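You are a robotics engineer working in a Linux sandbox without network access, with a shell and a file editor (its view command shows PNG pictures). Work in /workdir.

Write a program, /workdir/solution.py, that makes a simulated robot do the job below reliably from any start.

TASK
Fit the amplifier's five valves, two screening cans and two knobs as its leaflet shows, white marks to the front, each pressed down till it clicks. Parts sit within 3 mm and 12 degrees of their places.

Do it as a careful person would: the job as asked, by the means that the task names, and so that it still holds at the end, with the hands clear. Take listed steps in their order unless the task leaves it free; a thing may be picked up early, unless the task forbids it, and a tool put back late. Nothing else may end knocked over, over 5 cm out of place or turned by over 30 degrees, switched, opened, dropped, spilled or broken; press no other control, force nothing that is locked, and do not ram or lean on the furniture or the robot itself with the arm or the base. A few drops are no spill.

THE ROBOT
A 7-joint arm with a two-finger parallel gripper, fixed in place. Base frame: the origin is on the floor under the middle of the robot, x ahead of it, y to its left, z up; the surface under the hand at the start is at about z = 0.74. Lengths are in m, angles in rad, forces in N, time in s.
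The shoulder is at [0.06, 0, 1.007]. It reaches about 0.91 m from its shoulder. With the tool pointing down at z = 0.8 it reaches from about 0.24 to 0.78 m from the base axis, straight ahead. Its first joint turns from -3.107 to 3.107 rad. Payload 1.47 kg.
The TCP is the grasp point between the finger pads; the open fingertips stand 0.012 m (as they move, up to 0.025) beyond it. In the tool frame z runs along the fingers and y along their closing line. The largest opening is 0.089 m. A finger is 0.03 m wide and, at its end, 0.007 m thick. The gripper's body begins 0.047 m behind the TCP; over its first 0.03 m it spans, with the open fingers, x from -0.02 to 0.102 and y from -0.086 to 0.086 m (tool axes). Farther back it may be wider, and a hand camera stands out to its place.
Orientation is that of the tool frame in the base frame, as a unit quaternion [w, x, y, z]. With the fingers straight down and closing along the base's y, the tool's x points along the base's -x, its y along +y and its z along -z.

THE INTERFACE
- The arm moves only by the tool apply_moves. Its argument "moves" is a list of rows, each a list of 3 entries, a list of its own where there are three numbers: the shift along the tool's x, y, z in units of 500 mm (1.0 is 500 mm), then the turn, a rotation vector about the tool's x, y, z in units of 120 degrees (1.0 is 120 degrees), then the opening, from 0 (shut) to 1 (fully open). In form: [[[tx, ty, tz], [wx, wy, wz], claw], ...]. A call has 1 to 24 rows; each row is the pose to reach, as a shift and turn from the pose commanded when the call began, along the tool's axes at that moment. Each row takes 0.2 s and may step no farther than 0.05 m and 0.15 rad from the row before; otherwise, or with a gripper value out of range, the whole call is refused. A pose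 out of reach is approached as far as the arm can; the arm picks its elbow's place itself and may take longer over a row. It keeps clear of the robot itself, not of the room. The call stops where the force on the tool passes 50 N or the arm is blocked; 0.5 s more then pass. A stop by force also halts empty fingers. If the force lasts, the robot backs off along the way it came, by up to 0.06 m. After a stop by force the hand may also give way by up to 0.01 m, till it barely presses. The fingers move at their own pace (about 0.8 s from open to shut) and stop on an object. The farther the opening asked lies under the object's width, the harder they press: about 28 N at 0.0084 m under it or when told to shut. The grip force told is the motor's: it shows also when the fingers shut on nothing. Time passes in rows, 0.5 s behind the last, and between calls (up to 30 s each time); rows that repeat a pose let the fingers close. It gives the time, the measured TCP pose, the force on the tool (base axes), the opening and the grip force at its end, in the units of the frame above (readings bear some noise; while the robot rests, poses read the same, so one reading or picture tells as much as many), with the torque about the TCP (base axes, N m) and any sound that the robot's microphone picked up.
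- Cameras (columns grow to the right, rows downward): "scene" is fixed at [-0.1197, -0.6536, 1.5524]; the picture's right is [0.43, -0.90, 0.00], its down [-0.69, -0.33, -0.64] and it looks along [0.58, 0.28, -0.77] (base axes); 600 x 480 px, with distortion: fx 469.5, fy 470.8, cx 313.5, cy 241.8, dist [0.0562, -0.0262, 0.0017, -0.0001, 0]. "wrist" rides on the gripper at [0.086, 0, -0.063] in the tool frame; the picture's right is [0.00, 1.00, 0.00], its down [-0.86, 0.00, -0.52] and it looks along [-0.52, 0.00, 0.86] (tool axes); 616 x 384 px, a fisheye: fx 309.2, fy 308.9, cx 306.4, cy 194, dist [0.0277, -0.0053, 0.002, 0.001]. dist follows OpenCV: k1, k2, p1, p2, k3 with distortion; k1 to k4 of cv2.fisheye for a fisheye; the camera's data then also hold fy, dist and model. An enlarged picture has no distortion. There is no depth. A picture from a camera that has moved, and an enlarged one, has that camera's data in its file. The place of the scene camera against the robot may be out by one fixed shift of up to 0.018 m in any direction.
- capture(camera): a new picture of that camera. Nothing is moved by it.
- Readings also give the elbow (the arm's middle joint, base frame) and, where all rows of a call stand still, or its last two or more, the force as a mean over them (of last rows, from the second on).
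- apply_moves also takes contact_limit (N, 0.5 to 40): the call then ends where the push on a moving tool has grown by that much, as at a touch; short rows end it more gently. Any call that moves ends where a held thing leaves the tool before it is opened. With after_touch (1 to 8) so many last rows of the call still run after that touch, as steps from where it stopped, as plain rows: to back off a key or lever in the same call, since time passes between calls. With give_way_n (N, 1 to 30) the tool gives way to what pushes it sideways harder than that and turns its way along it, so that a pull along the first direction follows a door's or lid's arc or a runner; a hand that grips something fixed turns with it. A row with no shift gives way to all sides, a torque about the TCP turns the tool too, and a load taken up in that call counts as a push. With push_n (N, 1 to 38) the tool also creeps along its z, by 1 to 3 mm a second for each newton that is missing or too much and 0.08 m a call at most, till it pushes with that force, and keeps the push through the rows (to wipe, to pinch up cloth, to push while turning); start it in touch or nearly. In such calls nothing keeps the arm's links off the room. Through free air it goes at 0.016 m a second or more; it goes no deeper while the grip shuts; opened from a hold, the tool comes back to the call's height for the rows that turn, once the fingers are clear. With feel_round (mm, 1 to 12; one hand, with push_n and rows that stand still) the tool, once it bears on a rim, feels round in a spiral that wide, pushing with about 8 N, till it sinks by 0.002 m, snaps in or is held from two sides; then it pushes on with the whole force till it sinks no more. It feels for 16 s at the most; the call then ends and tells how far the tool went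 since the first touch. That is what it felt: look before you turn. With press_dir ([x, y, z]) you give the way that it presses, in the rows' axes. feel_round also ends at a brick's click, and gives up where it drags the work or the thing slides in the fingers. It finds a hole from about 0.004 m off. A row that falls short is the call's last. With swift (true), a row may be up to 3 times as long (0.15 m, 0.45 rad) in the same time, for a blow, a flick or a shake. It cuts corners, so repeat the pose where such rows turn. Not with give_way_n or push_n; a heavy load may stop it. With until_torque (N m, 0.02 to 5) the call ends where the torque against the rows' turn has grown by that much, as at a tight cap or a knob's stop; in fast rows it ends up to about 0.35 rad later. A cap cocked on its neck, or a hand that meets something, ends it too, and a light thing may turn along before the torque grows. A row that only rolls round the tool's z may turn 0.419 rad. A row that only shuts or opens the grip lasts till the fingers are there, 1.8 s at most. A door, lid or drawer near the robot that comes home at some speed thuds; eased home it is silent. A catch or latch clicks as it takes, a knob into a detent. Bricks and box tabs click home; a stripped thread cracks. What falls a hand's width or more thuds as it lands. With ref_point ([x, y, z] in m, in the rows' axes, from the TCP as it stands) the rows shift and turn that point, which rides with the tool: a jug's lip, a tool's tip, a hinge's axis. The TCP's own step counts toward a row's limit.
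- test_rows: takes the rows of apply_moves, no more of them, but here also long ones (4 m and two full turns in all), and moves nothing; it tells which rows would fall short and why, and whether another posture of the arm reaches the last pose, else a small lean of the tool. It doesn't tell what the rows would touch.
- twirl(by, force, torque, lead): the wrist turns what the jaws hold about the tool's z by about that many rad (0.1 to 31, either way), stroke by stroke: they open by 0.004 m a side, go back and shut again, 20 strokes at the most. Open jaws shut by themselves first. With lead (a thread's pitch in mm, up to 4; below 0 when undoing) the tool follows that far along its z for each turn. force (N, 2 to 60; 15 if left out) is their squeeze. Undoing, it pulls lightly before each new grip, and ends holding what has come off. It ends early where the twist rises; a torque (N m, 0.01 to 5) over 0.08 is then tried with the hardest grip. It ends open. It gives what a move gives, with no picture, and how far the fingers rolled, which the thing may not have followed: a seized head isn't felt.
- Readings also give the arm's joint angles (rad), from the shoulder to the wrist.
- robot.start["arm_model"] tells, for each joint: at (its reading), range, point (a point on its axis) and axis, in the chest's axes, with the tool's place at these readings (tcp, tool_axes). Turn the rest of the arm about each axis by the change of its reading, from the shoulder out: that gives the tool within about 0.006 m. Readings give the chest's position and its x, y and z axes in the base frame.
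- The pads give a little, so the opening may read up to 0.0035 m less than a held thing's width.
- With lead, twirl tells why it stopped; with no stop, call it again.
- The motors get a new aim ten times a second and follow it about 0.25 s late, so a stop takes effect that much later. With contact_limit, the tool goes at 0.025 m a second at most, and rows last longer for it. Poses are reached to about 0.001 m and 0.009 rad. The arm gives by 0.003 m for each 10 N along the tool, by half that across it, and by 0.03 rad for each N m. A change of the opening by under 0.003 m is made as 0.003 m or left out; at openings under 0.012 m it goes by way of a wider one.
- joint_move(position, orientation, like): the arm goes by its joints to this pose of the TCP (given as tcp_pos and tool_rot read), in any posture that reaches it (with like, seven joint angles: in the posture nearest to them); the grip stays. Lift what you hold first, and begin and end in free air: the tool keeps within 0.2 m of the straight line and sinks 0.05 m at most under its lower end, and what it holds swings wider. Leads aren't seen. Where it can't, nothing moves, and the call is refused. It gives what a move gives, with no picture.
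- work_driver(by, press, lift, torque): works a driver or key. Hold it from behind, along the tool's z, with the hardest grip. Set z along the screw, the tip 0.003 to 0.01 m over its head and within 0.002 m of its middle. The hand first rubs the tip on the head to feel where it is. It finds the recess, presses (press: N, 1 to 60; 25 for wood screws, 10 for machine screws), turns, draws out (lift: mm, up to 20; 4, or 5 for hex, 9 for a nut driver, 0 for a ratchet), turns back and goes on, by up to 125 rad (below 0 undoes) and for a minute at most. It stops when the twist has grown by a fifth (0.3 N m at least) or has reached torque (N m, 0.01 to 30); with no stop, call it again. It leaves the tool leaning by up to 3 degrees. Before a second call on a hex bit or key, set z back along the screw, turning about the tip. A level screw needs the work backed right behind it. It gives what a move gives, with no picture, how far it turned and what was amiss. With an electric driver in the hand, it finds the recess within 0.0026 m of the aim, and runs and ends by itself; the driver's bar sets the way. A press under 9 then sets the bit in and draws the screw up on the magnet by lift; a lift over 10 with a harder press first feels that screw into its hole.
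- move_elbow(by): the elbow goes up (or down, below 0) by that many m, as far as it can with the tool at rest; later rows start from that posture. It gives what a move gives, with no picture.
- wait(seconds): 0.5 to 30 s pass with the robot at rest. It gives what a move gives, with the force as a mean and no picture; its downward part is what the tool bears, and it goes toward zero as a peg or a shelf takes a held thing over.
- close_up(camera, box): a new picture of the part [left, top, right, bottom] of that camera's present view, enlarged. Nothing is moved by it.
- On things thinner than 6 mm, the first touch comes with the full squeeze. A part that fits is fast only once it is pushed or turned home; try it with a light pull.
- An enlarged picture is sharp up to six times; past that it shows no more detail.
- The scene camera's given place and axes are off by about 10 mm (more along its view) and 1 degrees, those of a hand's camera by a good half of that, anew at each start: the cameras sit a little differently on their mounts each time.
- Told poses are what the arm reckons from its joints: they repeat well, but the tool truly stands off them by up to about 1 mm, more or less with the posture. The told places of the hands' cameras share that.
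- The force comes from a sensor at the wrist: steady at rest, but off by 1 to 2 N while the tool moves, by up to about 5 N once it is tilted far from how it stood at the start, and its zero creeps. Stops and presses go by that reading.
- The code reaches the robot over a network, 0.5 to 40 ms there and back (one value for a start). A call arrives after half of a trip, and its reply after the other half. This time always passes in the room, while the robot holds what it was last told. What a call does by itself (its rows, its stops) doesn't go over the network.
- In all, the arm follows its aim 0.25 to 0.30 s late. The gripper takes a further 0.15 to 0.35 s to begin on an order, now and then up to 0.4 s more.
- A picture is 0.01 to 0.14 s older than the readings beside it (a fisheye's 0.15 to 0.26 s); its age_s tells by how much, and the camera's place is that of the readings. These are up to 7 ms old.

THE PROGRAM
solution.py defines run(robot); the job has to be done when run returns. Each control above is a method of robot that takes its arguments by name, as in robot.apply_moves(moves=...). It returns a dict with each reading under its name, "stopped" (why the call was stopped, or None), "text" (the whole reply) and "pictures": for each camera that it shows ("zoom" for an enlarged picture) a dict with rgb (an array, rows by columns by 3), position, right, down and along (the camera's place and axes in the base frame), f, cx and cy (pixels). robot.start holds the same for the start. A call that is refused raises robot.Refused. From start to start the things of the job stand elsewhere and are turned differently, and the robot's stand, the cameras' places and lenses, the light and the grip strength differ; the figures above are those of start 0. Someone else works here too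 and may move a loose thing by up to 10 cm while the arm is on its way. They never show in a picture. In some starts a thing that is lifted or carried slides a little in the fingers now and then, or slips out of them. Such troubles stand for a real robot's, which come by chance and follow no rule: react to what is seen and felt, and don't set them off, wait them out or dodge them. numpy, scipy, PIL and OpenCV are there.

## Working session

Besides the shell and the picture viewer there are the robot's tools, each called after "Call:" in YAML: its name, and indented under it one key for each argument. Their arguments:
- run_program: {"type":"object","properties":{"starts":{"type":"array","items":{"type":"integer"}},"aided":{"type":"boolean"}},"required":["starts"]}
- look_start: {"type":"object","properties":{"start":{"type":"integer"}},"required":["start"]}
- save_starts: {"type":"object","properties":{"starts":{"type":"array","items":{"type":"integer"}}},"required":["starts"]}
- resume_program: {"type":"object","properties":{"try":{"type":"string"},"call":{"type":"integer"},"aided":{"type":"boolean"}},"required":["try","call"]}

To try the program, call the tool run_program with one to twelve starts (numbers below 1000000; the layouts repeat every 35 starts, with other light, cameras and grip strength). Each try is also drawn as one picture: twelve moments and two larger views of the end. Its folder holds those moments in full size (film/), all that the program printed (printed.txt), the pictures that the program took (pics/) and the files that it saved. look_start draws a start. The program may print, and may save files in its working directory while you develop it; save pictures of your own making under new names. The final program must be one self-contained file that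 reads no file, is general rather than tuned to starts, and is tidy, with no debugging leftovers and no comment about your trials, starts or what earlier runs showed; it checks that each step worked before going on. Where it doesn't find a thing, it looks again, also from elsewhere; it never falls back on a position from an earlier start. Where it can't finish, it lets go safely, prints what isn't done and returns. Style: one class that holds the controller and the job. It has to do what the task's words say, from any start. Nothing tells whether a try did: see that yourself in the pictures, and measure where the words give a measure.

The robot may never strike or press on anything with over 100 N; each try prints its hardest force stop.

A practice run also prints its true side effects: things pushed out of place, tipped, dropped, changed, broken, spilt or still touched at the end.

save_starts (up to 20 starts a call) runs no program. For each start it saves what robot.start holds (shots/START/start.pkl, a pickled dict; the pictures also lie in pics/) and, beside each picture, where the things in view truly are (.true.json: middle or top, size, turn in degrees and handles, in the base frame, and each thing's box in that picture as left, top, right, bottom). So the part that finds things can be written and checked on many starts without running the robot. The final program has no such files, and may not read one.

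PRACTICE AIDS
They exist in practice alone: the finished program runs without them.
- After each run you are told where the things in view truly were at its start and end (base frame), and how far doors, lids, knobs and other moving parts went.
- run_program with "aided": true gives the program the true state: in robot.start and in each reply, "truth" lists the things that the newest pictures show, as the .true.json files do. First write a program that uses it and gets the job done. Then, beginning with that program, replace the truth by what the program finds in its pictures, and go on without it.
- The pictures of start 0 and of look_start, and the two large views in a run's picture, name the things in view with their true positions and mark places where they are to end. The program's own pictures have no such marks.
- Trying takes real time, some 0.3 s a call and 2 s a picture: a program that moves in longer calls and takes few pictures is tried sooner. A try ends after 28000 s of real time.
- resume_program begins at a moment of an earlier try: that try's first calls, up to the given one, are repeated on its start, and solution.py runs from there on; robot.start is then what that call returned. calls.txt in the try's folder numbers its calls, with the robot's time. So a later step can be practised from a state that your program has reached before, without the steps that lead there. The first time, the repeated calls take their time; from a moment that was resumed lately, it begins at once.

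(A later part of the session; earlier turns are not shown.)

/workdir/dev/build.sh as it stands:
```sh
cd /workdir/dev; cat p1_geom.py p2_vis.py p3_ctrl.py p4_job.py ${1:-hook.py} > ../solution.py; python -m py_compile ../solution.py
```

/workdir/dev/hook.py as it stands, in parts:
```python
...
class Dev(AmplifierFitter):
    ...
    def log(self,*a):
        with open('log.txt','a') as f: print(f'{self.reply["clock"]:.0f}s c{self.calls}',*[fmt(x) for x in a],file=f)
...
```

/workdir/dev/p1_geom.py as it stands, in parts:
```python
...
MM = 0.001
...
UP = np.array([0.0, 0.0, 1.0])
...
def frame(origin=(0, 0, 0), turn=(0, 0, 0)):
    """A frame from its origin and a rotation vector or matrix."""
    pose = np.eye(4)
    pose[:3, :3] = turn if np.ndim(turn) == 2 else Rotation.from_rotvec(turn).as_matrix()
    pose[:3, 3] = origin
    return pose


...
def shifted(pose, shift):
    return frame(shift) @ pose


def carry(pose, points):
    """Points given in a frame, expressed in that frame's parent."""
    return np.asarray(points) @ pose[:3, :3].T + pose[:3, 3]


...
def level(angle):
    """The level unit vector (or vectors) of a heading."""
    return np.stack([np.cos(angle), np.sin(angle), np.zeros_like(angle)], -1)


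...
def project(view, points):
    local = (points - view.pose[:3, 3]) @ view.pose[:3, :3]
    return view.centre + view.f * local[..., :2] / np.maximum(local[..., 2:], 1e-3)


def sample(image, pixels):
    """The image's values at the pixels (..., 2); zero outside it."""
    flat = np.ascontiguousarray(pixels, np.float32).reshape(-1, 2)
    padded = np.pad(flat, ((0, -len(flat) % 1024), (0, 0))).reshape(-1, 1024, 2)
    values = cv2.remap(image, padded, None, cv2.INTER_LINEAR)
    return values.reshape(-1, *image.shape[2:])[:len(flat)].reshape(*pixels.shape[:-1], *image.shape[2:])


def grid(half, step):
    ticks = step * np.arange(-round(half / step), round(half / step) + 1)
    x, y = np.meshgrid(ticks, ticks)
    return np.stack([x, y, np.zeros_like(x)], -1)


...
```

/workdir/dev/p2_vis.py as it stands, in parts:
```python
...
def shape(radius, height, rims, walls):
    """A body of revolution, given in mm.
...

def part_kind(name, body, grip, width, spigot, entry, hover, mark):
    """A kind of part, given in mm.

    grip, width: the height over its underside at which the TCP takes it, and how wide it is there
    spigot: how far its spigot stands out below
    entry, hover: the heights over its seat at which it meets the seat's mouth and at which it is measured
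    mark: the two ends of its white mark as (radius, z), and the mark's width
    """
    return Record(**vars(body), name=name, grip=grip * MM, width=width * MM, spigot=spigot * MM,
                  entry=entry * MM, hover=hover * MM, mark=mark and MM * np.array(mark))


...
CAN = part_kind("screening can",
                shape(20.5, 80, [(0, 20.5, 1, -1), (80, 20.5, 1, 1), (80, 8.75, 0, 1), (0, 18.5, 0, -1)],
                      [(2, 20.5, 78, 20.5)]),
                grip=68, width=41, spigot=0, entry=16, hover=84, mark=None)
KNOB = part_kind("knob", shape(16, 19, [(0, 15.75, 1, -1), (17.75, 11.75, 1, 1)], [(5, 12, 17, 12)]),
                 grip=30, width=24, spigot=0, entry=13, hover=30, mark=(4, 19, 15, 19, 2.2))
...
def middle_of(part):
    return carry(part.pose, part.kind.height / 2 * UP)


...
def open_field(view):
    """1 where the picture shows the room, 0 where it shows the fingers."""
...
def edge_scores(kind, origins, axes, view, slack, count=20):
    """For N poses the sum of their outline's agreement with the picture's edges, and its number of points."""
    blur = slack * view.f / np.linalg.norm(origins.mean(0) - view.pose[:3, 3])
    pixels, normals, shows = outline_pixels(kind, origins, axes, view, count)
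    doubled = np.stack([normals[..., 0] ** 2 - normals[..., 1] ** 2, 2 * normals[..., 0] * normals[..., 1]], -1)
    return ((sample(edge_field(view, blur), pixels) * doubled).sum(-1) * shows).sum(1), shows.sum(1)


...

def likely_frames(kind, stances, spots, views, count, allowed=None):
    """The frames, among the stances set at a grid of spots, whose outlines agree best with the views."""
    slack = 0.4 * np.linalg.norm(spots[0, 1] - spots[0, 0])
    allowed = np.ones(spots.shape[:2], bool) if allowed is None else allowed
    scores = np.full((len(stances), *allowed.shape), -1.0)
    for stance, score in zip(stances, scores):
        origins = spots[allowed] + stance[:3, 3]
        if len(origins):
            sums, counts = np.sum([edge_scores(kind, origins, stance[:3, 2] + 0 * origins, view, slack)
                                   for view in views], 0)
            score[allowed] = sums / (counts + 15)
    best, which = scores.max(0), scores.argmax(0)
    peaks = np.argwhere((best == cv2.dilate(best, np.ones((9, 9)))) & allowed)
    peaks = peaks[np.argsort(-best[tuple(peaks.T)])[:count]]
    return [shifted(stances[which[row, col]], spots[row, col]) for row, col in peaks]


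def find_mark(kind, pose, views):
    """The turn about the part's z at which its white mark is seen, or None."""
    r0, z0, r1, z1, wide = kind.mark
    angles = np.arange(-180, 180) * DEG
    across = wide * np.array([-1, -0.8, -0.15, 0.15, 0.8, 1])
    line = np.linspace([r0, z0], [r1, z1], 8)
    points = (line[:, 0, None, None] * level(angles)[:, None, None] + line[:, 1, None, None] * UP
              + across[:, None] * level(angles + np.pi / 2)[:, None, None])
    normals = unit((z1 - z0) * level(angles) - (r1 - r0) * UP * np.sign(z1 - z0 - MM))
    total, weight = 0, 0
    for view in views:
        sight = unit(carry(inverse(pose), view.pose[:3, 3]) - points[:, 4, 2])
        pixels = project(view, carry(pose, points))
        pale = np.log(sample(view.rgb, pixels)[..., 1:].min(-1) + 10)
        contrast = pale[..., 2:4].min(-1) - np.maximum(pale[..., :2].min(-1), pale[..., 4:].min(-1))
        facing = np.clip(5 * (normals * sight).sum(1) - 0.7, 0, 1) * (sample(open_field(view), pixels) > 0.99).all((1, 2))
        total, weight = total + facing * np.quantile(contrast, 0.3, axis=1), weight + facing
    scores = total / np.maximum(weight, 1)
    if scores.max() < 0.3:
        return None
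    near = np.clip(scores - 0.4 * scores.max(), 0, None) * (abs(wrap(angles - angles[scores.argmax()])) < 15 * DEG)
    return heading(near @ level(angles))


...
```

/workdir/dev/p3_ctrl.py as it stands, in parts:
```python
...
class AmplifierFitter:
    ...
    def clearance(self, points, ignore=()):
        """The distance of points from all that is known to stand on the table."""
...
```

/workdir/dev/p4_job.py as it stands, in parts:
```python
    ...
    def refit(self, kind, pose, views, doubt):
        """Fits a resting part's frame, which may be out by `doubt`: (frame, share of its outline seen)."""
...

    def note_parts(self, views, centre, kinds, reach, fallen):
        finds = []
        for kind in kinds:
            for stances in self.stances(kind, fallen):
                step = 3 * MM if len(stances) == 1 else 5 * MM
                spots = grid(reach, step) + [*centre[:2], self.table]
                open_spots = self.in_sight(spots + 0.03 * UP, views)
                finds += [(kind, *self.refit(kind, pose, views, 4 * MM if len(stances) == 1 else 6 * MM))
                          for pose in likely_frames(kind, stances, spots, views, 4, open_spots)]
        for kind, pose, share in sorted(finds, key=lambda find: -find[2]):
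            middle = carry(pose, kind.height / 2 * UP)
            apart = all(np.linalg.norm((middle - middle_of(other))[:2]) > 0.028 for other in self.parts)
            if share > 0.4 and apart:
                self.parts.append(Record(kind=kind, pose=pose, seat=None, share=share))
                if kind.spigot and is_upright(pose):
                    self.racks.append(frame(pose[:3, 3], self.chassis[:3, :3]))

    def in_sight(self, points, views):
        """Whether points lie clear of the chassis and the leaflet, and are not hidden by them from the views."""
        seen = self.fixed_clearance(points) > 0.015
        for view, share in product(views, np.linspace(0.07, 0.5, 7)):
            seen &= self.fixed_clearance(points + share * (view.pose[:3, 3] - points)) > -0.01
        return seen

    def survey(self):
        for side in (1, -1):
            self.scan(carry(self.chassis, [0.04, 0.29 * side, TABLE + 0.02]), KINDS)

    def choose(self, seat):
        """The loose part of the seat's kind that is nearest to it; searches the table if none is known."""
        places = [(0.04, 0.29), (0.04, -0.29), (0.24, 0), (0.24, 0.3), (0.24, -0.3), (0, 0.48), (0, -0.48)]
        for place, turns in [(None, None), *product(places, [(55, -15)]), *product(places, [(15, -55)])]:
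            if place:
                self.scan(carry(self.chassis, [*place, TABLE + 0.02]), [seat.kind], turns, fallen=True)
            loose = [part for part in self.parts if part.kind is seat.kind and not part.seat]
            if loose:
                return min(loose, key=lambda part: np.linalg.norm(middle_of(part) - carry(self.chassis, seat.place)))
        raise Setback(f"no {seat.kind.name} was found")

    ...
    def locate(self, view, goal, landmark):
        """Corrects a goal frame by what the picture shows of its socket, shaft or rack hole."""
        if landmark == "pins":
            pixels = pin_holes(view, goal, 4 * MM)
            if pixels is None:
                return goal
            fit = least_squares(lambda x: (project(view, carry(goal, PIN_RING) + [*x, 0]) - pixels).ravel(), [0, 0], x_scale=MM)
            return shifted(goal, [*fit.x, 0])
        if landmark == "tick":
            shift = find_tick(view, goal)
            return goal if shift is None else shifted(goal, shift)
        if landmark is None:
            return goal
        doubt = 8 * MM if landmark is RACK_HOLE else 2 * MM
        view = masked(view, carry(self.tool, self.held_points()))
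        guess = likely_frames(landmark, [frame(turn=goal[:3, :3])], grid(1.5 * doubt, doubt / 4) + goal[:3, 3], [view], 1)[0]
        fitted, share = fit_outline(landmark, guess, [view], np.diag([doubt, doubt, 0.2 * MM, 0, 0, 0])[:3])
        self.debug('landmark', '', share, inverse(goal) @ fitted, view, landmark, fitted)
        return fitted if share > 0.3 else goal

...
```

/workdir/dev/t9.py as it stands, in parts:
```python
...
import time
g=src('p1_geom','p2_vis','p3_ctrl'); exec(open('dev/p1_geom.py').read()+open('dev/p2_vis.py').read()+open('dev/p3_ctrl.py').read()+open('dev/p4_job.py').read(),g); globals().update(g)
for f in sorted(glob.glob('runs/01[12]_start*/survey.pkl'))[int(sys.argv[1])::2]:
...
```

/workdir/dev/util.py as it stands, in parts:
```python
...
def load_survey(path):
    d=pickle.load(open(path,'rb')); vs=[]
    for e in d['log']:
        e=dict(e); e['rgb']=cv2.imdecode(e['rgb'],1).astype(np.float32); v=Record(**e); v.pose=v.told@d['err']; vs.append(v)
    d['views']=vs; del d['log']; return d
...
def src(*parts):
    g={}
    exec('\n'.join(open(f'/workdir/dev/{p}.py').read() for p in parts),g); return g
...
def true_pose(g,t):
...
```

View /workdir/view/a.png

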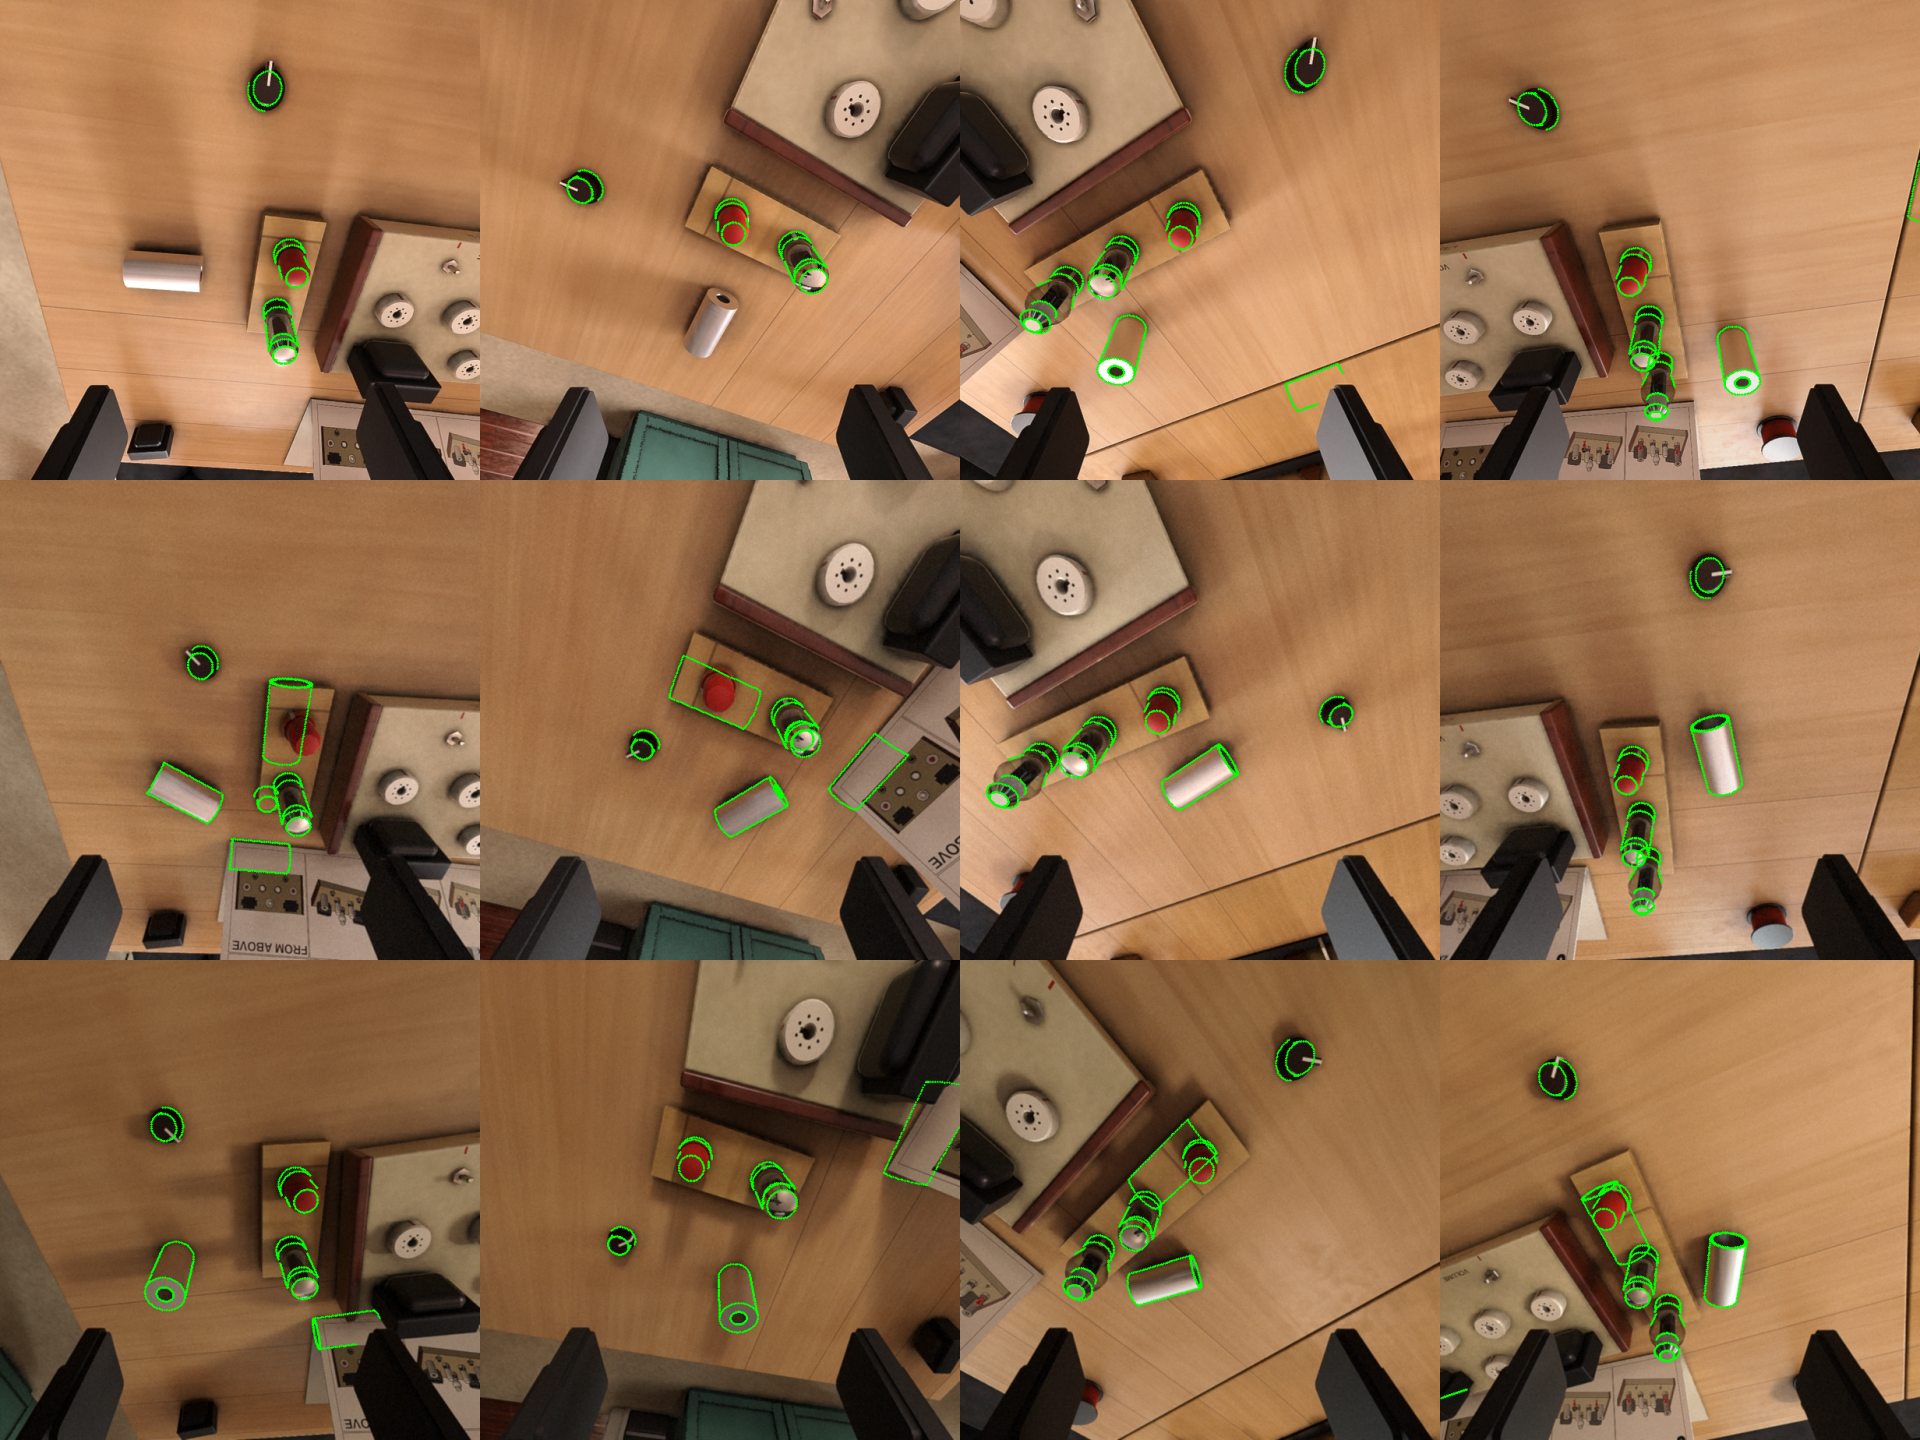

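```bash
cd /workdir; cat > dev/t10.py <<'E'
from util import *
g=src('p1_geom','p2_vis','p3_ctrl'); globals().update(g)
S={}
for f in sorted(glob.glob('runs/01[12]_start*/survey.pkl')):
  d=load_survey(f); sc=[v for v in d['views'] if v.tag=='scan']; vs=[v for v in d['views'] if not isinstance(v.tag,str)]
  def feats(v):
    L=np.log(cv2.GaussianBlur(v.rgb,(0,0),1.5)+8); F=np.dstack([L.mean(2),L[...,0]-L[...,1],L[...,0]-L[...,2]]); m=np.median(F.reshape(-1,3),0); return F-m,m
  for a,b in zip(vs[::2],vs[1::2]):
    k,P=true_pose(g,a.tag); nm=k.name+(' L' if a.tag['tilt'] else '')
    for v in sc+[a,b]:
        if a.tag['tilt']: pts=carry(P,[0,0,0.04])+[[0,0,0.02],[0,0,0.01],[0,0,0]]
        elif k is CAN: pts=carry(P,0.0145*level(np.arange(4)*1.57)+0.08*UP)
        elif k is KNOB: pts=carry(P,0.007*level(np.arange(4)*1.57+0.8)+0.015*UP)
        else: pts=carry(P,np.array([[0,0,0.025],[0,0,0.032],[0,0,0.04]]))
        px=project(v,pts)
        if sample(open_field(v),px).min()<1 or np.linalg.norm((pts[0]-v.pose[:3,3])[:2])>0.33: continue
        F,m=feats(v); S.setdefault(nm,[]).append(np.median(sample(F,px),0))
        if v in sc[:1] : S.setdefault('median',[]).append(m)
for n,A in S.items(): print(n,len(A)); print(np.percentile(A,[0,3,10,50,90,97,100],axis=0).T)
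E
sed -i 's/if v in sc\[:1\] :/if v.tag=="scan":/' dev/t10.py; python dev/t10.py
```

```text
screening can L 36
[[-0.06  0.02  0.14  0.31  0.64  0.72  0.75]
 [-0.29 -0.25 -0.2  -0.17 -0.14 -0.14 -0.14]
 [-0.63 -0.57 -0.52 -0.46 -0.41 -0.39 -0.38]]
median 216
[[4.44 4.46 4.55 4.78 4.93 4.97 4.97]
 [0.24 0.24 0.25 0.3  0.36 0.37 0.37]
 [0.51 0.51 0.56 0.67 0.79 0.81 0.83]]
black valve 96
[[-1.85 -1.68 -1.54 -1.29 -0.79 -0.3  -0.13]
 [-0.2  -0.17 -0.13 -0.01  0.08  0.14  0.19]
 [-0.57 -0.49 -0.43 -0.15  0.01  0.07  0.14]]
red valve 96
[[-1.48 -1.47 -1.39 -0.91 -0.55 -0.5  -0.36]
 [ 0.64  0.85  0.9   1.02  1.17  1.2   1.23]
 [ 0.39  0.71  0.75  0.84  1.02  1.1   1.15]]
knob 96
[[-1.66 -1.45 -1.35 -1.16 -0.79 -0.65 -0.43]
 [-0.08 -0.05 -0.04  0.02  0.08  0.11  0.16]
 [-0.34 -0.33 -0.3  -0.22 -0.11 -0.07 -0.03]]
brown valve 48
[[-1.92 -1.87 -1.76 -1.53 -1.3  -1.08 -0.96]
 [-0.2  -0.16 -0.12 -0.05  0.01  0.01  0.04]
 [-0.44 -0.41 -0.38 -0.19 -0.02 -0.    0.02]]
screening can 60
[[-0.14 -0.09  0.01  0.48  0.65  0.7   0.83]
 [-0.3  -0.29 -0.27 -0.2  -0.17 -0.13 -0.05]
 [-0.68 -0.63 -0.62 -0.53 -0.45 -0.43 -0.28]]
```

```bash
cd /workdir; python - <<'E'
s=open('dev/p2_vis.py').read()
a=s.index('def part_kind'); b=s.index('KINDS = ')
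s=s[:a]+'''def part_kind(name, body, tint, probes, grip, width, spigot, entry, hover, mark):
    """A kind of part, given in mm.

    tint, probes: the bounds of its colour (see `tints`), and points of it that show that colour
    grip, width: the height over its underside at which the TCP takes it, and how wide it is there
    spigot: how far its spigot stands out below
    entry, hover: the heights over its seat at which it meets the seat's mouth and at which it is measured
    mark: the two ends of its white mark as (radius, z), and the mark's width
    """
    return Record(**vars(body), name=name, tint=np.array(tint), probes=MM * np.array(probes), grip=grip * MM,
                  width=width * MM, spigot=spigot * MM, entry=entry * MM, hover=hover * MM,
                  mark=mark and MM * np.array(mark))


def valve_kind(name, radius, height, rims, wall, tint, grip, width):
    body = shape(radius, height, [(0.25, 15.75, 1, -1), (17.25, 16, 1, 0), *rims], [(1, 15.9, 16, 15.9), wall])
    return part_kind(name, body, tint, [(0, 0, z) for z in (24, 30, 36, 42)], grip, width,
                     spigot=14, entry=14, hover=40, mark=(16, 3, 16, 13, 3.6))


DARK, REDDISH, BRIGHT_METAL = ((-9, -9, -9), (-0.3, 0.5, 9)), ((-9, 0.45, -9), (9, 9, 9)), ((-0.4, -9, -9), (9, 9, -0.2))
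CROSS = np.array([(1, 0, 0), (0, 1, 0), (-1, 0, 0), (0, -1, 0)])
BROWN = valve_kind("brown valve", 21, 86, [(64.75, 12, 1, 0), (80.5, 13, 1, 1), (86, 7.5, 1, 1)],
                   (26, 15, 48, 20.7), DARK, grip=64, width=41)
BLACK = valve_kind("black valve", 16, 82, [(60.25, 12, 1, 0), (71.75, 14.5, 1, 0), (78.75, 11.5, 1, 1)],
                   (24, 15, 70, 15), DARK, grip=70, width=30)
RED = valve_kind("red valve", 16, 58, [(56.25, 10, 1, 1)], (24, 13.5, 50, 13.5), REDDISH, grip=50, width=27)
CAN = part_kind("screening can",
                shape(20.5, 80, [(0, 20.5, 1, -1), (80, 20.5, 1, 1), (80, 8.75, 0, 1), (0, 18.5, 0, -1)],
                      [(2, 20.5, 78, 20.5)]),
                BRIGHT_METAL, [*(14.5 * CROSS + 80 * UP), *(z * UP for z in (25, 35, 45, 55))],
                grip=68, width=41, spigot=0, entry=16, hover=84, mark=None)
KNOB = part_kind("knob", shape(16, 19, [(0, 15.75, 1, -1), (17.75, 11.75, 1, 1)], [(5, 12, 17, 12)]),
                 DARK, 6 * CROSS + 12 * UP,
                 grip=30, width=24, spigot=0, entry=13, hover=30, mark=(4, 19, 15, 19, 2.2))
'''+s[b:]
a=s.index('def likely_frames'); b=s.index('def find_mark')
s=s[:a]+'''def tints(view):
    """Per pixel the logarithms of brightness, red over green and red over blue, less their medians."""
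    if not hasattr(view, "tints"):
        logs = np.log(cv2.GaussianBlur(view.rgb, (0, 0), 1.5) + 8)
        values = np.dstack([logs.mean(2), logs[..., 0] - logs[..., 1], logs[..., 0] - logs[..., 2]])
        view.tints = values - np.median(values[open_field(view) > 0], axis=0)
    return view.tints


def has_tint(kind, stance, spots, views):
    """Whether the views that see each spot show the colour of a part resting there."""
    passed, seen = 0, 0
    for view in views:
        pixels = project(view, spots[..., None, :] + carry(stance, kind.probes))
        free, values = (sample(open_field(view), pixels) > 0.99).all(-1), sample(tints(view), pixels)
        passed, seen = passed + free * ((values > kind.tint[0]) & (values < kind.tint[1])).all(-1).sum(-1), seen + free
    return (seen > 0) & (passed >= 2 * seen)


def likely_frames(kind, stances, spots, allowed, views, count):
    """The frames, among the stances set at their allowed spots of a grid, whose outlines agree best with the views."""
    slack = 0.45 * np.linalg.norm(spots[0, 1] - spots[0, 0])
    scores = np.zeros((len(stances), *spots.shape[:2]))
    for stance, score, mask in zip(stances, scores, allowed):
        origins = spots[mask] + stance[:3, 3]
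        if len(origins):
            sums, counts = np.sum([edge_scores(kind, origins, stance[:3, 2] + 0 * origins, view, slack)
                                   for view in views], 0)
            score[mask] = sums / (counts + 15)
    best, which = scores.max(0), scores.argmax(0)
    peaks = np.argwhere((best == cv2.dilate(best, np.ones((7, 7)))) & (best > 0))
    peaks = peaks[np.argsort(-best[tuple(peaks.T)])[:count]]
    return [shifted(stances[which[row, col]], spots[row, col]) for row, col in peaks]


'''+s[b:]
open('dev/p2_vis.py','w').write(s)

s=open('dev/p4_job.py').read()
a=s.index('    def note_parts'); b=s.index('        for kind, pose, share in sorted(finds')
s=s[:a]+'''    def note_parts(self, views, centre, kinds, reach, fallen):
        spots = grid(reach, 3 * MM) + [*centre[:2], self.table]
        seen, finds = self.in_sight(spots + 0.03 * UP, views), []
        for kind in kinds:
            for stances in self.stances(kind, fallen):
                allowed = [seen & has_tint(kind, stance, spots, views) for stance in stances]
                finds += [(kind, *self.refit(kind, pose, views, 4 * MM))
                          for pose in likely_frames(kind, stances, spots, allowed, views, 4)]
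'''+s[b:]
s=s.replace("points)) > -0.01","points)) > 0")
s=s.replace('''        guess = likely_frames(landmark, [frame(turn=goal[:3, :3])], grid(1.5 * doubt, doubt / 4) + goal[:3, 3], [view], 1)[0]
''','''        spots = grid(1.5 * doubt, doubt / 4) + goal[:3, 3]
        guess = [*likely_frames(landmark, [frame(turn=goal[:3, :3])], spots, [np.ones(spots.shape[:2], bool)], [view], 1), goal][0]
''')
open('dev/p4_job.py','w').write(s)
E
export OMP_NUM_THREADS=1 OPENBLAS_NUM_THREADS=1; python dev/t9.py 0 & python dev/t9.py 1; wait
```

```text
26 9 7s scr=scr 0.86 1 | bla=bla 0.80 1 | kno=poi 0.78 2 | red=red 0.72 1 | scr=scr 0.86 1 | bla=bla 0.85 1 | kno=poi 0.79 1 | bro=bro 0.76 0 | red=red 0.71 1
0 10 8s kno=poi 0.85 2 | scr=scr 0.85 1 L0 | bla=bla 0.81 1 | red=red 0.59 1 | scr=scr 0.58 228 L-93 | bla=bla 0.79 2 | scr=scr 0.77 2 | bro=bro 0.72 2 | kno=poi 0.68 2 | red=red 0.62 2
13 9 7s scr=scr 0.80 2 L0 | bla=bla 0.75 1 | red=red 0.64 1 | kno=poi 0.60 2 | bro=bro 0.76 1 | scr=scr 0.75 1 L-0 | bla=bla 0.71 1 | kno=poi 0.71 2 | red=red 0.65 2
11 9 7s scr=scr 0.80 1 | bla=bla 0.71 2 | kno=poi 0.54 2 | red=red 0.51 2 | scr=scr 0.77 1 L0 | bro=bro 0.72 1 | kno=poi 0.68 0 | bla=bla 0.67 1 | red=red 0.64 1
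28 9 7s kno=poi 0.78 1 | scr=scr 0.76 1 | bla=bla 0.74 2 | red=red 0.67 1 | scr=scr 0.90 1 L0 | bro=bro 0.76 1 | bla=bla 0.73 1 | red=red 0.67 1 | kno=poi 0.63 1
17 11 6s scr=scr 0.77 1 | kno=poi 0.75 1 | bla=bla 0.75 0 | red=red 0.48 0 | scr=bla 0.46 152 L58 | kno=bla 0.44 35 | bla=bla 0.73 0 | bro=bro 0.71 0 | kno=poi 0.70 1 | scr=scr 0.69 0 L0 | red=red 0.67 0
3 9 7s scr=scr 0.81 1 | kno=poi 0.76 1 | bla=bla 0.74 1 | red=red 0.56 0 | bla=bla 0.83 1 | scr=scr 0.81 1 | kno=poi 0.77 2 | bro=bro 0.72 1 | red=red 0.70 1
30 10 7s scr=scr 0.76 1 L1 | kno=poi 0.53 2 | bla=bla 0.53 1 | scr=bla 0.49 122 L46 | red=red 0.41 2 | bla=bla 0.77 1 | bro=bro 0.70 1 | kno=poi 0.67 1 | scr=scr 0.59 1 L-1 | red=red 0.54 0
32 9 7s kno=poi 0.82 2 | scr=scr 0.75 0 | bla=bla 0.71 1 | red=red 0.53 1 | scr=scr 0.82 1 L0 | bro=bro 0.77 1 | bla=bla 0.69 1 | kno=poi 0.65 1 | red=red 0.63 1
5 9 7s bla=bla 0.74 1 | scr=scr 0.73 1 | kno=poi 0.72 2 | red=red 0.54 1 | bro=bro 0.71 1 | kno=poi 0.68 2 | bla=bla 0.66 1 | scr=scr 0.64 1 | red=red 0.55 1
8 9 6s scr=scr 0.83 1 | kno=poi 0.74 2 | bla=bla 0.70 1 | red=red 0.56 1 | bla=bla 0.74 1 | bro=bro 0.70 1 | scr=scr 0.59 1 | red=red 0.57 1 | kno=bla 0.41 31
9 9 6s bla=bla 0.77 1 | scr=scr 0.76 1 | kno=poi 0.75 1 | red=red 0.60 1 | scr=scr 0.82 1 | bro=bro 0.80 1 | bla=bla 0.74 1 | red=red 0.53 1 | kno=poi 0.51 1
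```

```bash
cd /workdir; python - <<'E'
s=open('dev/p4_job.py').read()
s=s.replace('''            middle = carry(pose, kind.height / 2 * UP)
            apart = all(np.linalg.norm((middle - middle_of(other))[:2]) > 0.028 for other in self.parts)
            if share > 0.4 and apart:
''','''            if share > 0.38 and self.clearance(carry(pose, kind.height / 2 * UP)) > 5 * MM:
''')
s=s.replace("key=lambda part: np.linalg.norm(middle_of(part) - carry(self.chassis, seat.place)))","key=lambda part: np.linalg.norm(middle_of(part) - carry(self.chassis, seat.place))\n                           + (part.share < 0.5))")
open('dev/p4_job.py','w').write(s)
E
sh dev/build.sh
```

```text
(no output)
```

Call:
run_program:
  starts: [2]

```text
start 2: the program crashed; ended at 77 s after 40 calls; force stops 0; side effects: none; picture: runs/013_start2/film.png
truly, at the start (base frame, m): brown based valve middle [0.662, 0.226, 0.798], turned -62.0 degrees; black based valve middle [0.588, 0.216, 0.796], turned -32.0 degrees; black based valve middle [0.6, -0.257, 0.796], turned -133.0 degrees; red valve middle [0.525, -0.266, 0.784], turned -48.0 degrees; red valve middle [0.513, 0.206, 0.784], turned -117.0 degrees; screening can middle [0.629, 0.316, 0.78], turned -92.0 degrees; screening can middle [0.703, -0.328, 0.78], turned -97.0 degrees; pointer knob middle [0.445, 0.331, 0.749], turned 168.0 degrees; pointer knob middle [0.628, -0.388, 0.749], turned -53.0 degrees; amplifier chassis middle [0.6, -0.02, 0.792], turned -90.0 degrees; long valve rack middle [0.588, 0.216, 0.751], turned -82.0 degrees
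truly, at the end (base frame, m): brown based valve middle [0.662, 0.226, 0.798], turned -62.0 degrees; black based valve middle [0.588, 0.216, 0.796], turned -32.0 degrees; black based valve middle [0.6, -0.257, 0.796], turned -133.0 degrees; red valve middle [0.525, -0.266, 0.784], turned -48.0 degrees; red valve middle [0.513, 0.206, 0.784], turned -117.0 degrees; screening can middle [0.629, 0.316, 0.78], turned -92.0 degrees; screening can middle [0.703, -0.328, 0.78], turned -97.0 degrees; pointer knob middle [0.445, 0.331, 0.749], turned 168.0 degrees; pointer knob middle [0.628, -0.388, 0.749], turned -53.0 degrees; long valve rack middle [0.588, 0.216, 0.751], turned -82.0 degrees; amplifier leaflet middle [0.855, 0.075, 0.873], turned -89.0 degrees; amplifier chassis middle [0.6, -0.02, 0.792], turned -90.0 degrees; spool of wire middle [0.91, 0.38, 0.76], turned -90.0 degrees
Traceback (most recent call last):
  File "solution.py", line 1159, in run
    Dev(robot).run()
    ~~~~~~~~~~~~~~^^
  File "solution.py", line 1114, in run
    self.fit(seat)
    ~~~~~~~~^^^^^^
  File "solution.py", line 1156, in fit
    try: super().fit(seat)
         ~~~~~~~~~~~^^^^^^
  File "solution.py", line 1099, in fit
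    goal = self.fetch(seat)
  File "solution.py", line 1086, in fetch
    self.inspect(part)
    ~~~~~~~~~~~~^^^^^^
  File "solution.py", line 837, in inspect
    if not kind.mark or not is_upright(part.pose):
           ^^^^^^^^^
ValueError: The truth value of an array with more than one element is ambiguous. Use a.any() or a.all()
```

```bash
cd /workdir; sed -i 's/mark=mark and MM \* np.array(mark))/mark=mark and [MM * value for value in mark])/' dev/p2_vis.py; sh dev/build.sh; wc -l dev/p*.py solution.py; cat runs/013_start2/log.txt
```

```text
   161 dev/p1_geom.py
   277 dev/p2_vis.py
   305 dev/p3_ctrl.py
   378 dev/p4_job.py
  1159 solution.py
  2280 total
28s c23 chassis [[599.5 -21.5 801.8] [  0.   0. 180.]] cam [[ -7.2  -3.5 -11.6] [ 0.5 -0.2 -0.5]]
60s c35 part knob [[ 628.4 -388.4  739.5] [-0.1  0.   0. ]] 0.7963
60s c35 part black valve [[ 598.9 -257.7  761.7] [-0.   0.1  0. ]] 0.7936
60s c35 part screening can [[ 702.7 -329.1  739.2] [-0. -0.  0.]] 0.7935
60s c35 part red valve [[ 524.8 -267.3  762.1] [ 0.  -0.1  0. ]] 0.6123
60s c35 part screening can [[629.4 314.4 739.5] [ 0.  -0.2  0. ]] 0.8004
60s c35 part brown valve [[662.4 224.8 761.2] [-0.  -0.1  0. ]] 0.7700
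60s c35 part red valve [[513.5 205.  761.8] [ 0.1 -0.   0. ]] 0.7125
60s c35 part black valve [[587.7 214.6 761.7] [-0.1  0.   0. ]] 0.7057
60s c35 part knob [[445.1 328.8 739.4] [-0.1  0.1  0. ]] 0.6167
60s c35 === FIT brown valve [-56.   0.   0.]
```

Call:
run_program:
  starts: [2]

```text
start 2: the program ran to its end; ended at 686 s after 512 calls; force stops 0; side effects: none; picture: runs/014_start2/film.png
truly, at the start (base frame, m): brown based valve middle [0.662, 0.226, 0.798], turned -62.0 degrees; black based valve middle [0.588, 0.216, 0.796], turned -32.0 degrees; black based valve middle [0.6, -0.257, 0.796], turned -133.0 degrees; red valve middle [0.525, -0.266, 0.784], turned -48.0 degrees; red valve middle [0.513, 0.206, 0.784], turned -117.0 degrees; screening can middle [0.629, 0.316, 0.78], turned -92.0 degrees; screening can middle [0.703, -0.328, 0.78], turned -97.0 degrees; pointer knob middle [0.445, 0.331, 0.749], turned 168.0 degrees; pointer knob middle [0.628, -0.388, 0.749], turned -53.0 degrees; amplifier chassis middle [0.6, -0.02, 0.792], turned -90.0 degrees; long valve rack middle [0.588, 0.216, 0.751], turned -82.0 degrees
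truly, at the end (base frame, m): brown based valve middle [0.656, -0.02, 0.838], turned -90.0 degrees; black based valve middle [0.588, 0.02, 0.836], turned -85.0 degrees; black based valve middle [0.588, -0.06, 0.837], turned -88.0 degrees; red valve middle [0.588, -0.14, 0.825], turned -93.0 degrees; screening can middle [0.588, 0.1, 0.827], turned 109.0 degrees; screening can middle [0.588, -0.14, 0.826], turned 128.0 degrees; pointer knob middle [0.531, 0.06, 0.799], turned -91.0 degrees; pointer knob middle [0.531, -0.1, 0.8], turned -108.0 degrees; amplifier chassis middle [0.6, -0.02, 0.792], turned -90.0 degrees; short valve rack middle [0.563, -0.262, 0.751], turned -83.0 degrees; long valve rack middle [0.588, 0.216, 0.751], turned -82.0 degrees; amplifier leaflet middle [0.855, 0.075, 0.873], turned -89.0 degrees
[ WARN:0@52.214] global loadsave.cpp:1063 imwrite_ Unsupported depth image for selected encoder is fallbacked to CV_8U.
brown valve True
black valve True
black valve True
red valve True
red valve True
screening can False
screening can True
knob True
knob True
```

```bash
cd /workdir; sed -n '11,$p' runs/014_start2/log.txt | cut -c1-170 | awk '/press/{printf "%s|", $5" "$6" "$7" "$8" "$9; next} {print}'
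```

```text
60s c35 === FIT brown valve [-56.   0.   0.]
77s c41 plan True [[ 0.  0. 64.] [178.5  23.5   0. ]] [[655.6 -21.5 800.9] [  0.    0.  179.9]]
96s c53 held True 0.8353 [[-0.4  0.7 -0. ] [-0.2  0.2  0.7]] d1 0.0403
100s c57 held False 0.8285 [[-0.4 -0.2  0.9] [-0.3  0.4 -0.2]] d2 0.0403
100s c57 goal pins 0.0027 [[-54.   -0.2   0. ] [0. 0. 0.]]
104s c62 held False 0.8477 [[-0.1  0.1 -0.2] [ 0.  -0.   0.1]] d3 0.0403
104s c62 goal pins 0.0003 [[-54.   -0.2   0. ] [0. 0. 0.]]
111s c68 REPLY None stopped in row 6: the force on the tool changed by as much as was asked; the commanded pose now lies on the row's line, as far along as the tool got [
111s c68 hop (0, 0, 0) 0.0017 [[-0.3  0.2  1.7] [0.1 0.1 0.4]]
0.8665 [-0.5 0.2 4.7] |0.8662 [-1.4 -0.2 8.8] |0.8662 [-2.7 0.7 12.9] |0.8664 [-4.6 0.2 17. ]|114s c73 REPLY snap None [[656.3 -20.6 866.1] [  23.4 -178.4    0.4]] 0.0403 [-6.5  1.1 23.6]
0.8661 [-6.5 1.1 23.6] |122s c79 === FIT black valve [ 12. -40.   0.]
132s c86 plan True [[ 0.  0. 70.] [178.5 -23.5  -0. ]] [[587.7  18.6 800.9] [  0.    0.  179.9]]
156s c102 held True 0.9429 [[ 0.1 -0.5 -0. ] [ 0.1 -0.1  0.3]] d4 0.0290
165s c106 held False 0.6491 [[-2.   0.5  1.8] [0.8 2.2 1.2]] d5 0.0290
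165s c106 goal pins 0.0038 [[ 12.8 -40.1   0. ] [0. 0. 0.]]
170s c112 held False 0.8155 [[0.9 0.  0.9] [-0.5 -1.9 -0.5]] d6 0.0290
170s c112 goal pins 0.0020 [[ 12.8 -40.1   0. ] [0. 0. 0.]]
177s c118 REPLY None stopped in row 6: the force on the tool changed by as much as was asked; the commanded pose now lies on the row's line, as far along as the tool got 
177s c118 hop (0, 0, 0) 0.0049 [[ 0.2 -0.2  4.9] [-0.1 -0.3 -0. ]]
180s c120 REPLY None stopped in row 5: the force on the tool changed by as much as was asked; the commanded pose now lies on the row's line, as far along as the tool got 
180s c120 hop (0.9, 0, 0) 0.0048 [[-0.2 -0.1  4.8] [ 0.2  0.2 -0. ]]
186s c126 REPLY None stopped in row 5: the force on the tool changed by as much as was asked; the commanded pose now lies on the row's line, as far along as the tool got 
186s c126 hop (-0.9, 0, 0) 0.0051 [[ 1.  -0.6  5.1] [-0.1 -0.3 -0. ]]
187s c128 held False 0.8554 [[ 0.1  0.2 -0.6] [-0.4 -0.8  0.4]] d7 0.0290
187s c128 goal pins 0.0010 [[ 12.8 -40.1   0. ] [0. 0. 0.]]
190s c131 REPLY None stopped in row 6: the force on the tool changed by as much as was asked; the commanded pose now lies on the row's line, as far along as the tool got 
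190s c131 hop (0, 0, 5) 0.0043 [[ 0.1 -0.   4.3] [-0.1  0.1 -0. ]]
0.8729 [-2.3 -0.2 5. ]|0.8727 [-4.6 -0.1 10. ]|0.8721 [-4.8 -0.6 12.9] |0.8721 [-5.8 -0.9 17. ]|0.8721 [-7. -0.5 21.9] |0.8721 [-8.2 -0.4 26.1] |216s c150 REPLY None stopped in row 6: the force on the tool changed by as much as was asked; the commanded pose now lies on the row's line, as far along as the tool got 
0.9088 [0.1 0.1 4.2] |0.9087 [-0.4 0. 8.6] |0.9086 [-0.7 0.1 12.6] |0.9084 [-0.6 -0.1 16.4] |220s c155 REPLY snap None [[589.3  18.9 907.6] [-38.1 175.5   0. ]] 0.0000 [-7.2 -0.1 22.1]
0.9076 [-7.2 -0.1 22.1] |222s c157 === FIT black valve [12. 40.  0.]
233s c163 plan True [[ 0.  0. 70.] [166.3  68.9   0. ]] [[587.5 -61.4 800.9] [  0.    0.  179.9]]
252s c175 held True 0.9391 [[-0.2 -0.1 -0. ] [-0.   0.   0.8]] d8 0.0290
256s c179 held False 0.9543 [[ 0.2  0.1 -0.1] [0.  0.  0.1]] d9 0.0290
256s c179 goal pins 0.0011 [[12. 40.  0.] [0. 0. 0.]]
263s c185 REPLY None stopped in row 6: the force on the tool changed by as much as was asked; the commanded pose now lies on the row's line, as far along as the tool got 
263s c185 hop (0, 0, 0) 0.0013 [[-0.  -0.1  1.3] [ 0.1 -0.   0. ]]
0.8724 [-0.7 1.2 5. ]|0.8723 [-2.4 1.3 9.8] |0.8723 [-3.6 1.3 14.4] |0.8722 [-5.8 1.6 19.4] |267s c190 REPLY snap None [[587.6 -60.6 871.1] [-67.  166.8   0.2]] 0.0290 [-11.6   2.5  25.1]
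0.8711 [-11.6 2.5 25.1] |271s c194 REPLY pop None [[586.9 -61.4 890.1] [  67.  -167.1   -0.2]] 0.0290 [ 0.1  0.1 -0.4]
274s c196 === FIT red valve [  12. -120.    0.]
284s c203 plan True [[ 0.  0. 50.] [173.9 -46.6  -0. ]] [[587.8  98.6 800.9] [  0.    0.  179.9]]
302s c219 held True 0.9143 [[-0.2  1.   0.2] [ 0.1 -0.1 -0.3]] d10 0.0264
306s c223 held False 0.9568 [[ 0.2  0.2 -0.1] [-0.1  0.2  0.7]] d11 0.0264
306s c223 goal pins 0.0011 [[  13.2 -120.     0. ] [0. 0. 0.]]
313s c229 REPLY None stopped in row 7: the force on the tool changed by as much as was asked; the commanded pose now lies on the row's line, as far along as the tool got 
313s c229 hop (0, 0, 0) 0.0008 [[-1.   0.   0.8] [ 0.2 -0.1 -0. ]]
0.8514 [-0.8 -0.4 5.2] |0.8512 [-1.4 -0.8 9.4] |0.8512 [-3.8 -1.2 14.6] |0.8511 [-6.6 -1.7 19.9] |317s c234 REPLY snap None [[588.3  99.  850.1] [ -47.  -173.3    0.2]] 0.0264 [-11.5  -3.   25.2]
0.8501 [-11.5 -3. 25.2] |321s c238 REPLY pop None [[587.6  99.5 864.6] [ -47.  -173.     0.2]] 0.0264 [-0.1  0.  -0.4]
324s c240 === FIT red valve [ 12. 120.   0.]
339s c247 plan True [[ 0.  0. 50.] [171.5 -45.9  12. ]] [[ 587.3 -141.4  800.9] [  0.    0.  179.9]]
362s c263 held True 0.9319 [[ 0.   0.6 -0.2] [ 0.1  0.1 -0.7]] d12 0.0264
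372s c267 held False 0.9438 [[-0.5  0.  -0.5] [-0.2 -0.   0.8]] d13 0.0264
372s c267 goal pins 0.0014 [[ 12. 120.   0.] [0. 0. 0.]]
378s c273 REPLY None stopped in row 7: the force on the tool changed by as much as was asked; the commanded pose now lies on the row's line, as far along as the tool got 
378s c273 hop (0, 0, 0) 0.0011 [[ 0.1 -0.1  1.1] [-0.3 -0.1 -0.5]]
0.8529 [-1. 0.2 5.2] |0.8529 [-2.4 0.3 10. ]|0.8528 [-5.1 1. 15.1] |0.8526 [-7.1 1.3 19.7] |382s c278 REPLY snap None [[ 587.8 -140.5  851.6] [ -45.6 -166.3   -2.6]] 0.0264 [-11.2   2.5  24.5]
0.8516 [-11.2 2.5 24.5] |386s c282 REPLY pop None [[ 586.6 -140.3  862.8] [ -45.6 -166.2   -2.8]] 0.0264 [ 0.  -0.1  0.1]
389s c284 === FIT screening can [  12. -120.  -16.]
406s c292 plan True [[ 0.  0. 68.] [180.   0.   0.]] [[587.8  98.6 784.9] [  -0.    -0.  -150.1]]
428s c305 held True 0.9488 [[-0.  -0.6  0.2] [ 0.4 -0.6 -0. ]] d14 0.0409
435s c309 held False 0.9487 [[-0.3  1.2 -1.5] [-0.  -0.5  0. ]] d15 0.0409
435s c309 landmark  0.7922 [[ 0.6 -0.3 -0. ] [0. 0. 0.]] d16 0.0409
435s c309 goal shape 0.0026 [[  12.7 -119.9  -16. ] [ 0.  0. 30.]]
440s c315 held False 0.9739 [[0.6 0.1 1.4] [-0.   0.4 -0. ]] d17 0.0409
440s c315 landmark  0.8215 [[-0.8 -0.2  0. ] [0. 0. 0.]] d18 0.0409
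440s c315 goal shape 0.0024 [[  12.1 -120.5  -16. ] [ 0.  0. 30.]]
455s c327 REPLY None stopped in row 7: the force on the tool changed by as much as was asked; the commanded pose now lies on the row's line, as far along as the tool got 
455s c327 hop (0, 0, 0) 0.0002 [[-0.4  0.2  0.2] [-0.2  0.2  0. ]]
0.8531 [-1.7 -0.2 5.3] |0.8531 [-3.1 0.3 9.7] |0.8530 [-4.5 -0.5 14.4] |0.8527 [-6. -0.9 17.5] |0.8498 [-4.6 0.2 16.8] |0.8497 [-5.1 -0.2 20.7] |0.8445 [-3.5 0.1 16.8] |0.8414 [-2.8 0.3 16.9] |0.8378 [-1.8 0.9 16.1] |0.8377 [-3.9 0.7 20.2] |0.8371 [-4.9 0.6 23.8] |0.8268 [-1. 1. 12.4] |469s c342 === FIT screening can [ 12. 120. -16.]
481s c350 plan True [[ 0.  0. 68.] [177.  -23.3  12.4]] [[ 587.3 -141.4  784.9] [  -0.    -0.  -135.1]]
504s c367 held True 0.9725 [[-0.2 -1.3  0.2] [ 0.1 -0.4  0. ]] d19 0.0403
510s c371 held False 0.9489 [[0.2 1.1 0.2] [ 0.   0.3 -0. ]] d20 0.0403
510s c371 landmark  0.8223 [[-0.4 -0.1  0. ] [0. 0. 0.]] d21 0.0403
510s c371 goal shape 0.0004 [[ 11.8 119.6 -16. ] [ 0.  0. 45.]]
526s c383 REPLY None stopped in row 7: the force on the tool changed by as much as was asked; the commanded pose now lies on the row's line, as far along as the tool got 
526s c383 hop (0, 0, 0) 0.0009 [[0.1 0.1 0.9] [ 0.2 -0.3  0.2]]
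0.8530 [-1.9 0.4 5.1] |0.8529 [-4.3 1.2 10.3] |0.8527 [-7. 1.9 15.4] |0.8526 [-7.1 2.4 19.5] |530s c388 REPLY snap None [[ 588.4 -140.3  848.3] [  44.4 -166.7    3.1]] 0.0403 [-6.2  3.2 16.9]
0.8483 [-6.2 3.2 16.9] |534s c391 === FIT knob [ 68. -80. -14.]
548s c399 plan True [[ 0.  0. 30.] [178.5 -23.5  -0. ]] [[531.7  58.7 786.9] [  0.    0.  179.9]]
565s c412 held True 0.9471 [[-0.5 -0.6  0.1] [-0.1 -0.1  0.6]] d22 0.0231
571s c416 held False 0.8516 [[ 0.4  0.3 -0.1] [-0.1 -0.3  1.7]] d23 0.0231
571s c416 goal tick 0.0008 [[ 67.9 -79.9 -14. ] [0. 0. 0.]]
577s c422 REPLY None stopped in row 3: the force on the tool changed by as much as was asked; the commanded pose now lies on the row's line, as far along as the tool got 
577s c422 hop (0, 0, 0) 0.0132 [[ 0.1  0.2 13.2] [-0.3  0.4 -0.4]]
584s c428 REPLY None stopped in row 6: the force on the tool changed by as much as was asked; the commanded pose now lies on the row's line, as far along as the tool got 
584s c428 hop (0.9, 0, 0) 0.0033 [[-0.2 -0.6  3.3] [0.2 0.2 0.3]]
0.8204 [-1.5 -0.2 5.3] |0.8204 [-5.1 0.5 11.5] |0.8203 [-8.4 0.2 17.3] |0.8201 [-11.2 -0.2 23.1] |0.8190 [-11.1 -1.2 25.8] |605s c448 REPLY None stopped in row 6: the force on the tool changed by as much as was asked; the commanded pose now lies on the row's line, as far along as the tool got 
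0.8328 [-2.7 -0.4 6. ]|0.8327 [-5.6 -0.8 12.2] |0.8326 [-8.6 -1.4 18. ]|0.8325 [-11.7 -1.8 23.9] |609s c453 REPLY snap None [[531.9  59.3 831.6] [ 38.8 175.5  -0.2]] 0.0000 [-14.3  -2.2  29.1]
0.8316 [-14.3 -2.2 29.1] |611s c455 === FIT knob [ 68.  80. -14.]
636s c467 plan True [[ 0.7  0.2 32.4] [174.7  23.  -24.6]] [[ 531.4 -101.3  786.9] [  0.    0.  179.9]]
651s c480 held True 0.7327 [[-1.7 -0.1  0.1] [-0.1  0.6  2.4]] d24 0.0231
656s c484 held False 0.7565 [[0.3 0.1 0.8] [ 0.4 -2.1  7.2]] d25 0.0231
656s c484 goal tick 0.0017 [[ 68.   79.8 -14. ] [0. 0. 0.]]
663s c490 REPLY None stopped in row 4: the force on the tool changed by as much as was asked; the commanded pose now lies on the row's line, as far along as the tool got 
663s c490 hop (0, 0, 0) 0.0094 [[-0.9 -0.6  9.4] [-0.2  0.2  0.4]]
669s c496 REPLY None stopped in row 3: the force on the tool changed by as much as was asked; the commanded pose now lies on the row's line, as far along as the tool got 
669s c496 hop (0.9, 0, 0) 0.0136 [[-0.7  0.9 13.6] [ 0.  -0.5 -0.1]]
675s c502 REPLY None stopped in row 6: the force on the tool changed by as much as was asked; the commanded pose now lies on the row's line, as far along as the tool got 
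675s c502 hop (-0.9, 0, 0) 0.0036 [[-0.1 -0.4  3.6] [-0.2  0.2  0.4]]
0.8217 [-2.2 0.5 5.9] |0.8214 [-5.1 1.4 12. ]|0.8212 [-8. 2.2 17.9] |678s c506 REPLY snap None [[ 529.4 -100.8  820.5] [ -8.5 161.7   1.5]] 0.0231 [-9.2  3.  20.7]
0.8205 [-9.2 3. 20.7] |682s c510 REPLY pop None [[ 529.4 -101.5  837. ] [ -8.2 161.7   1.5]] 0.0231 [ 0.1 -0.3  0. ]
```

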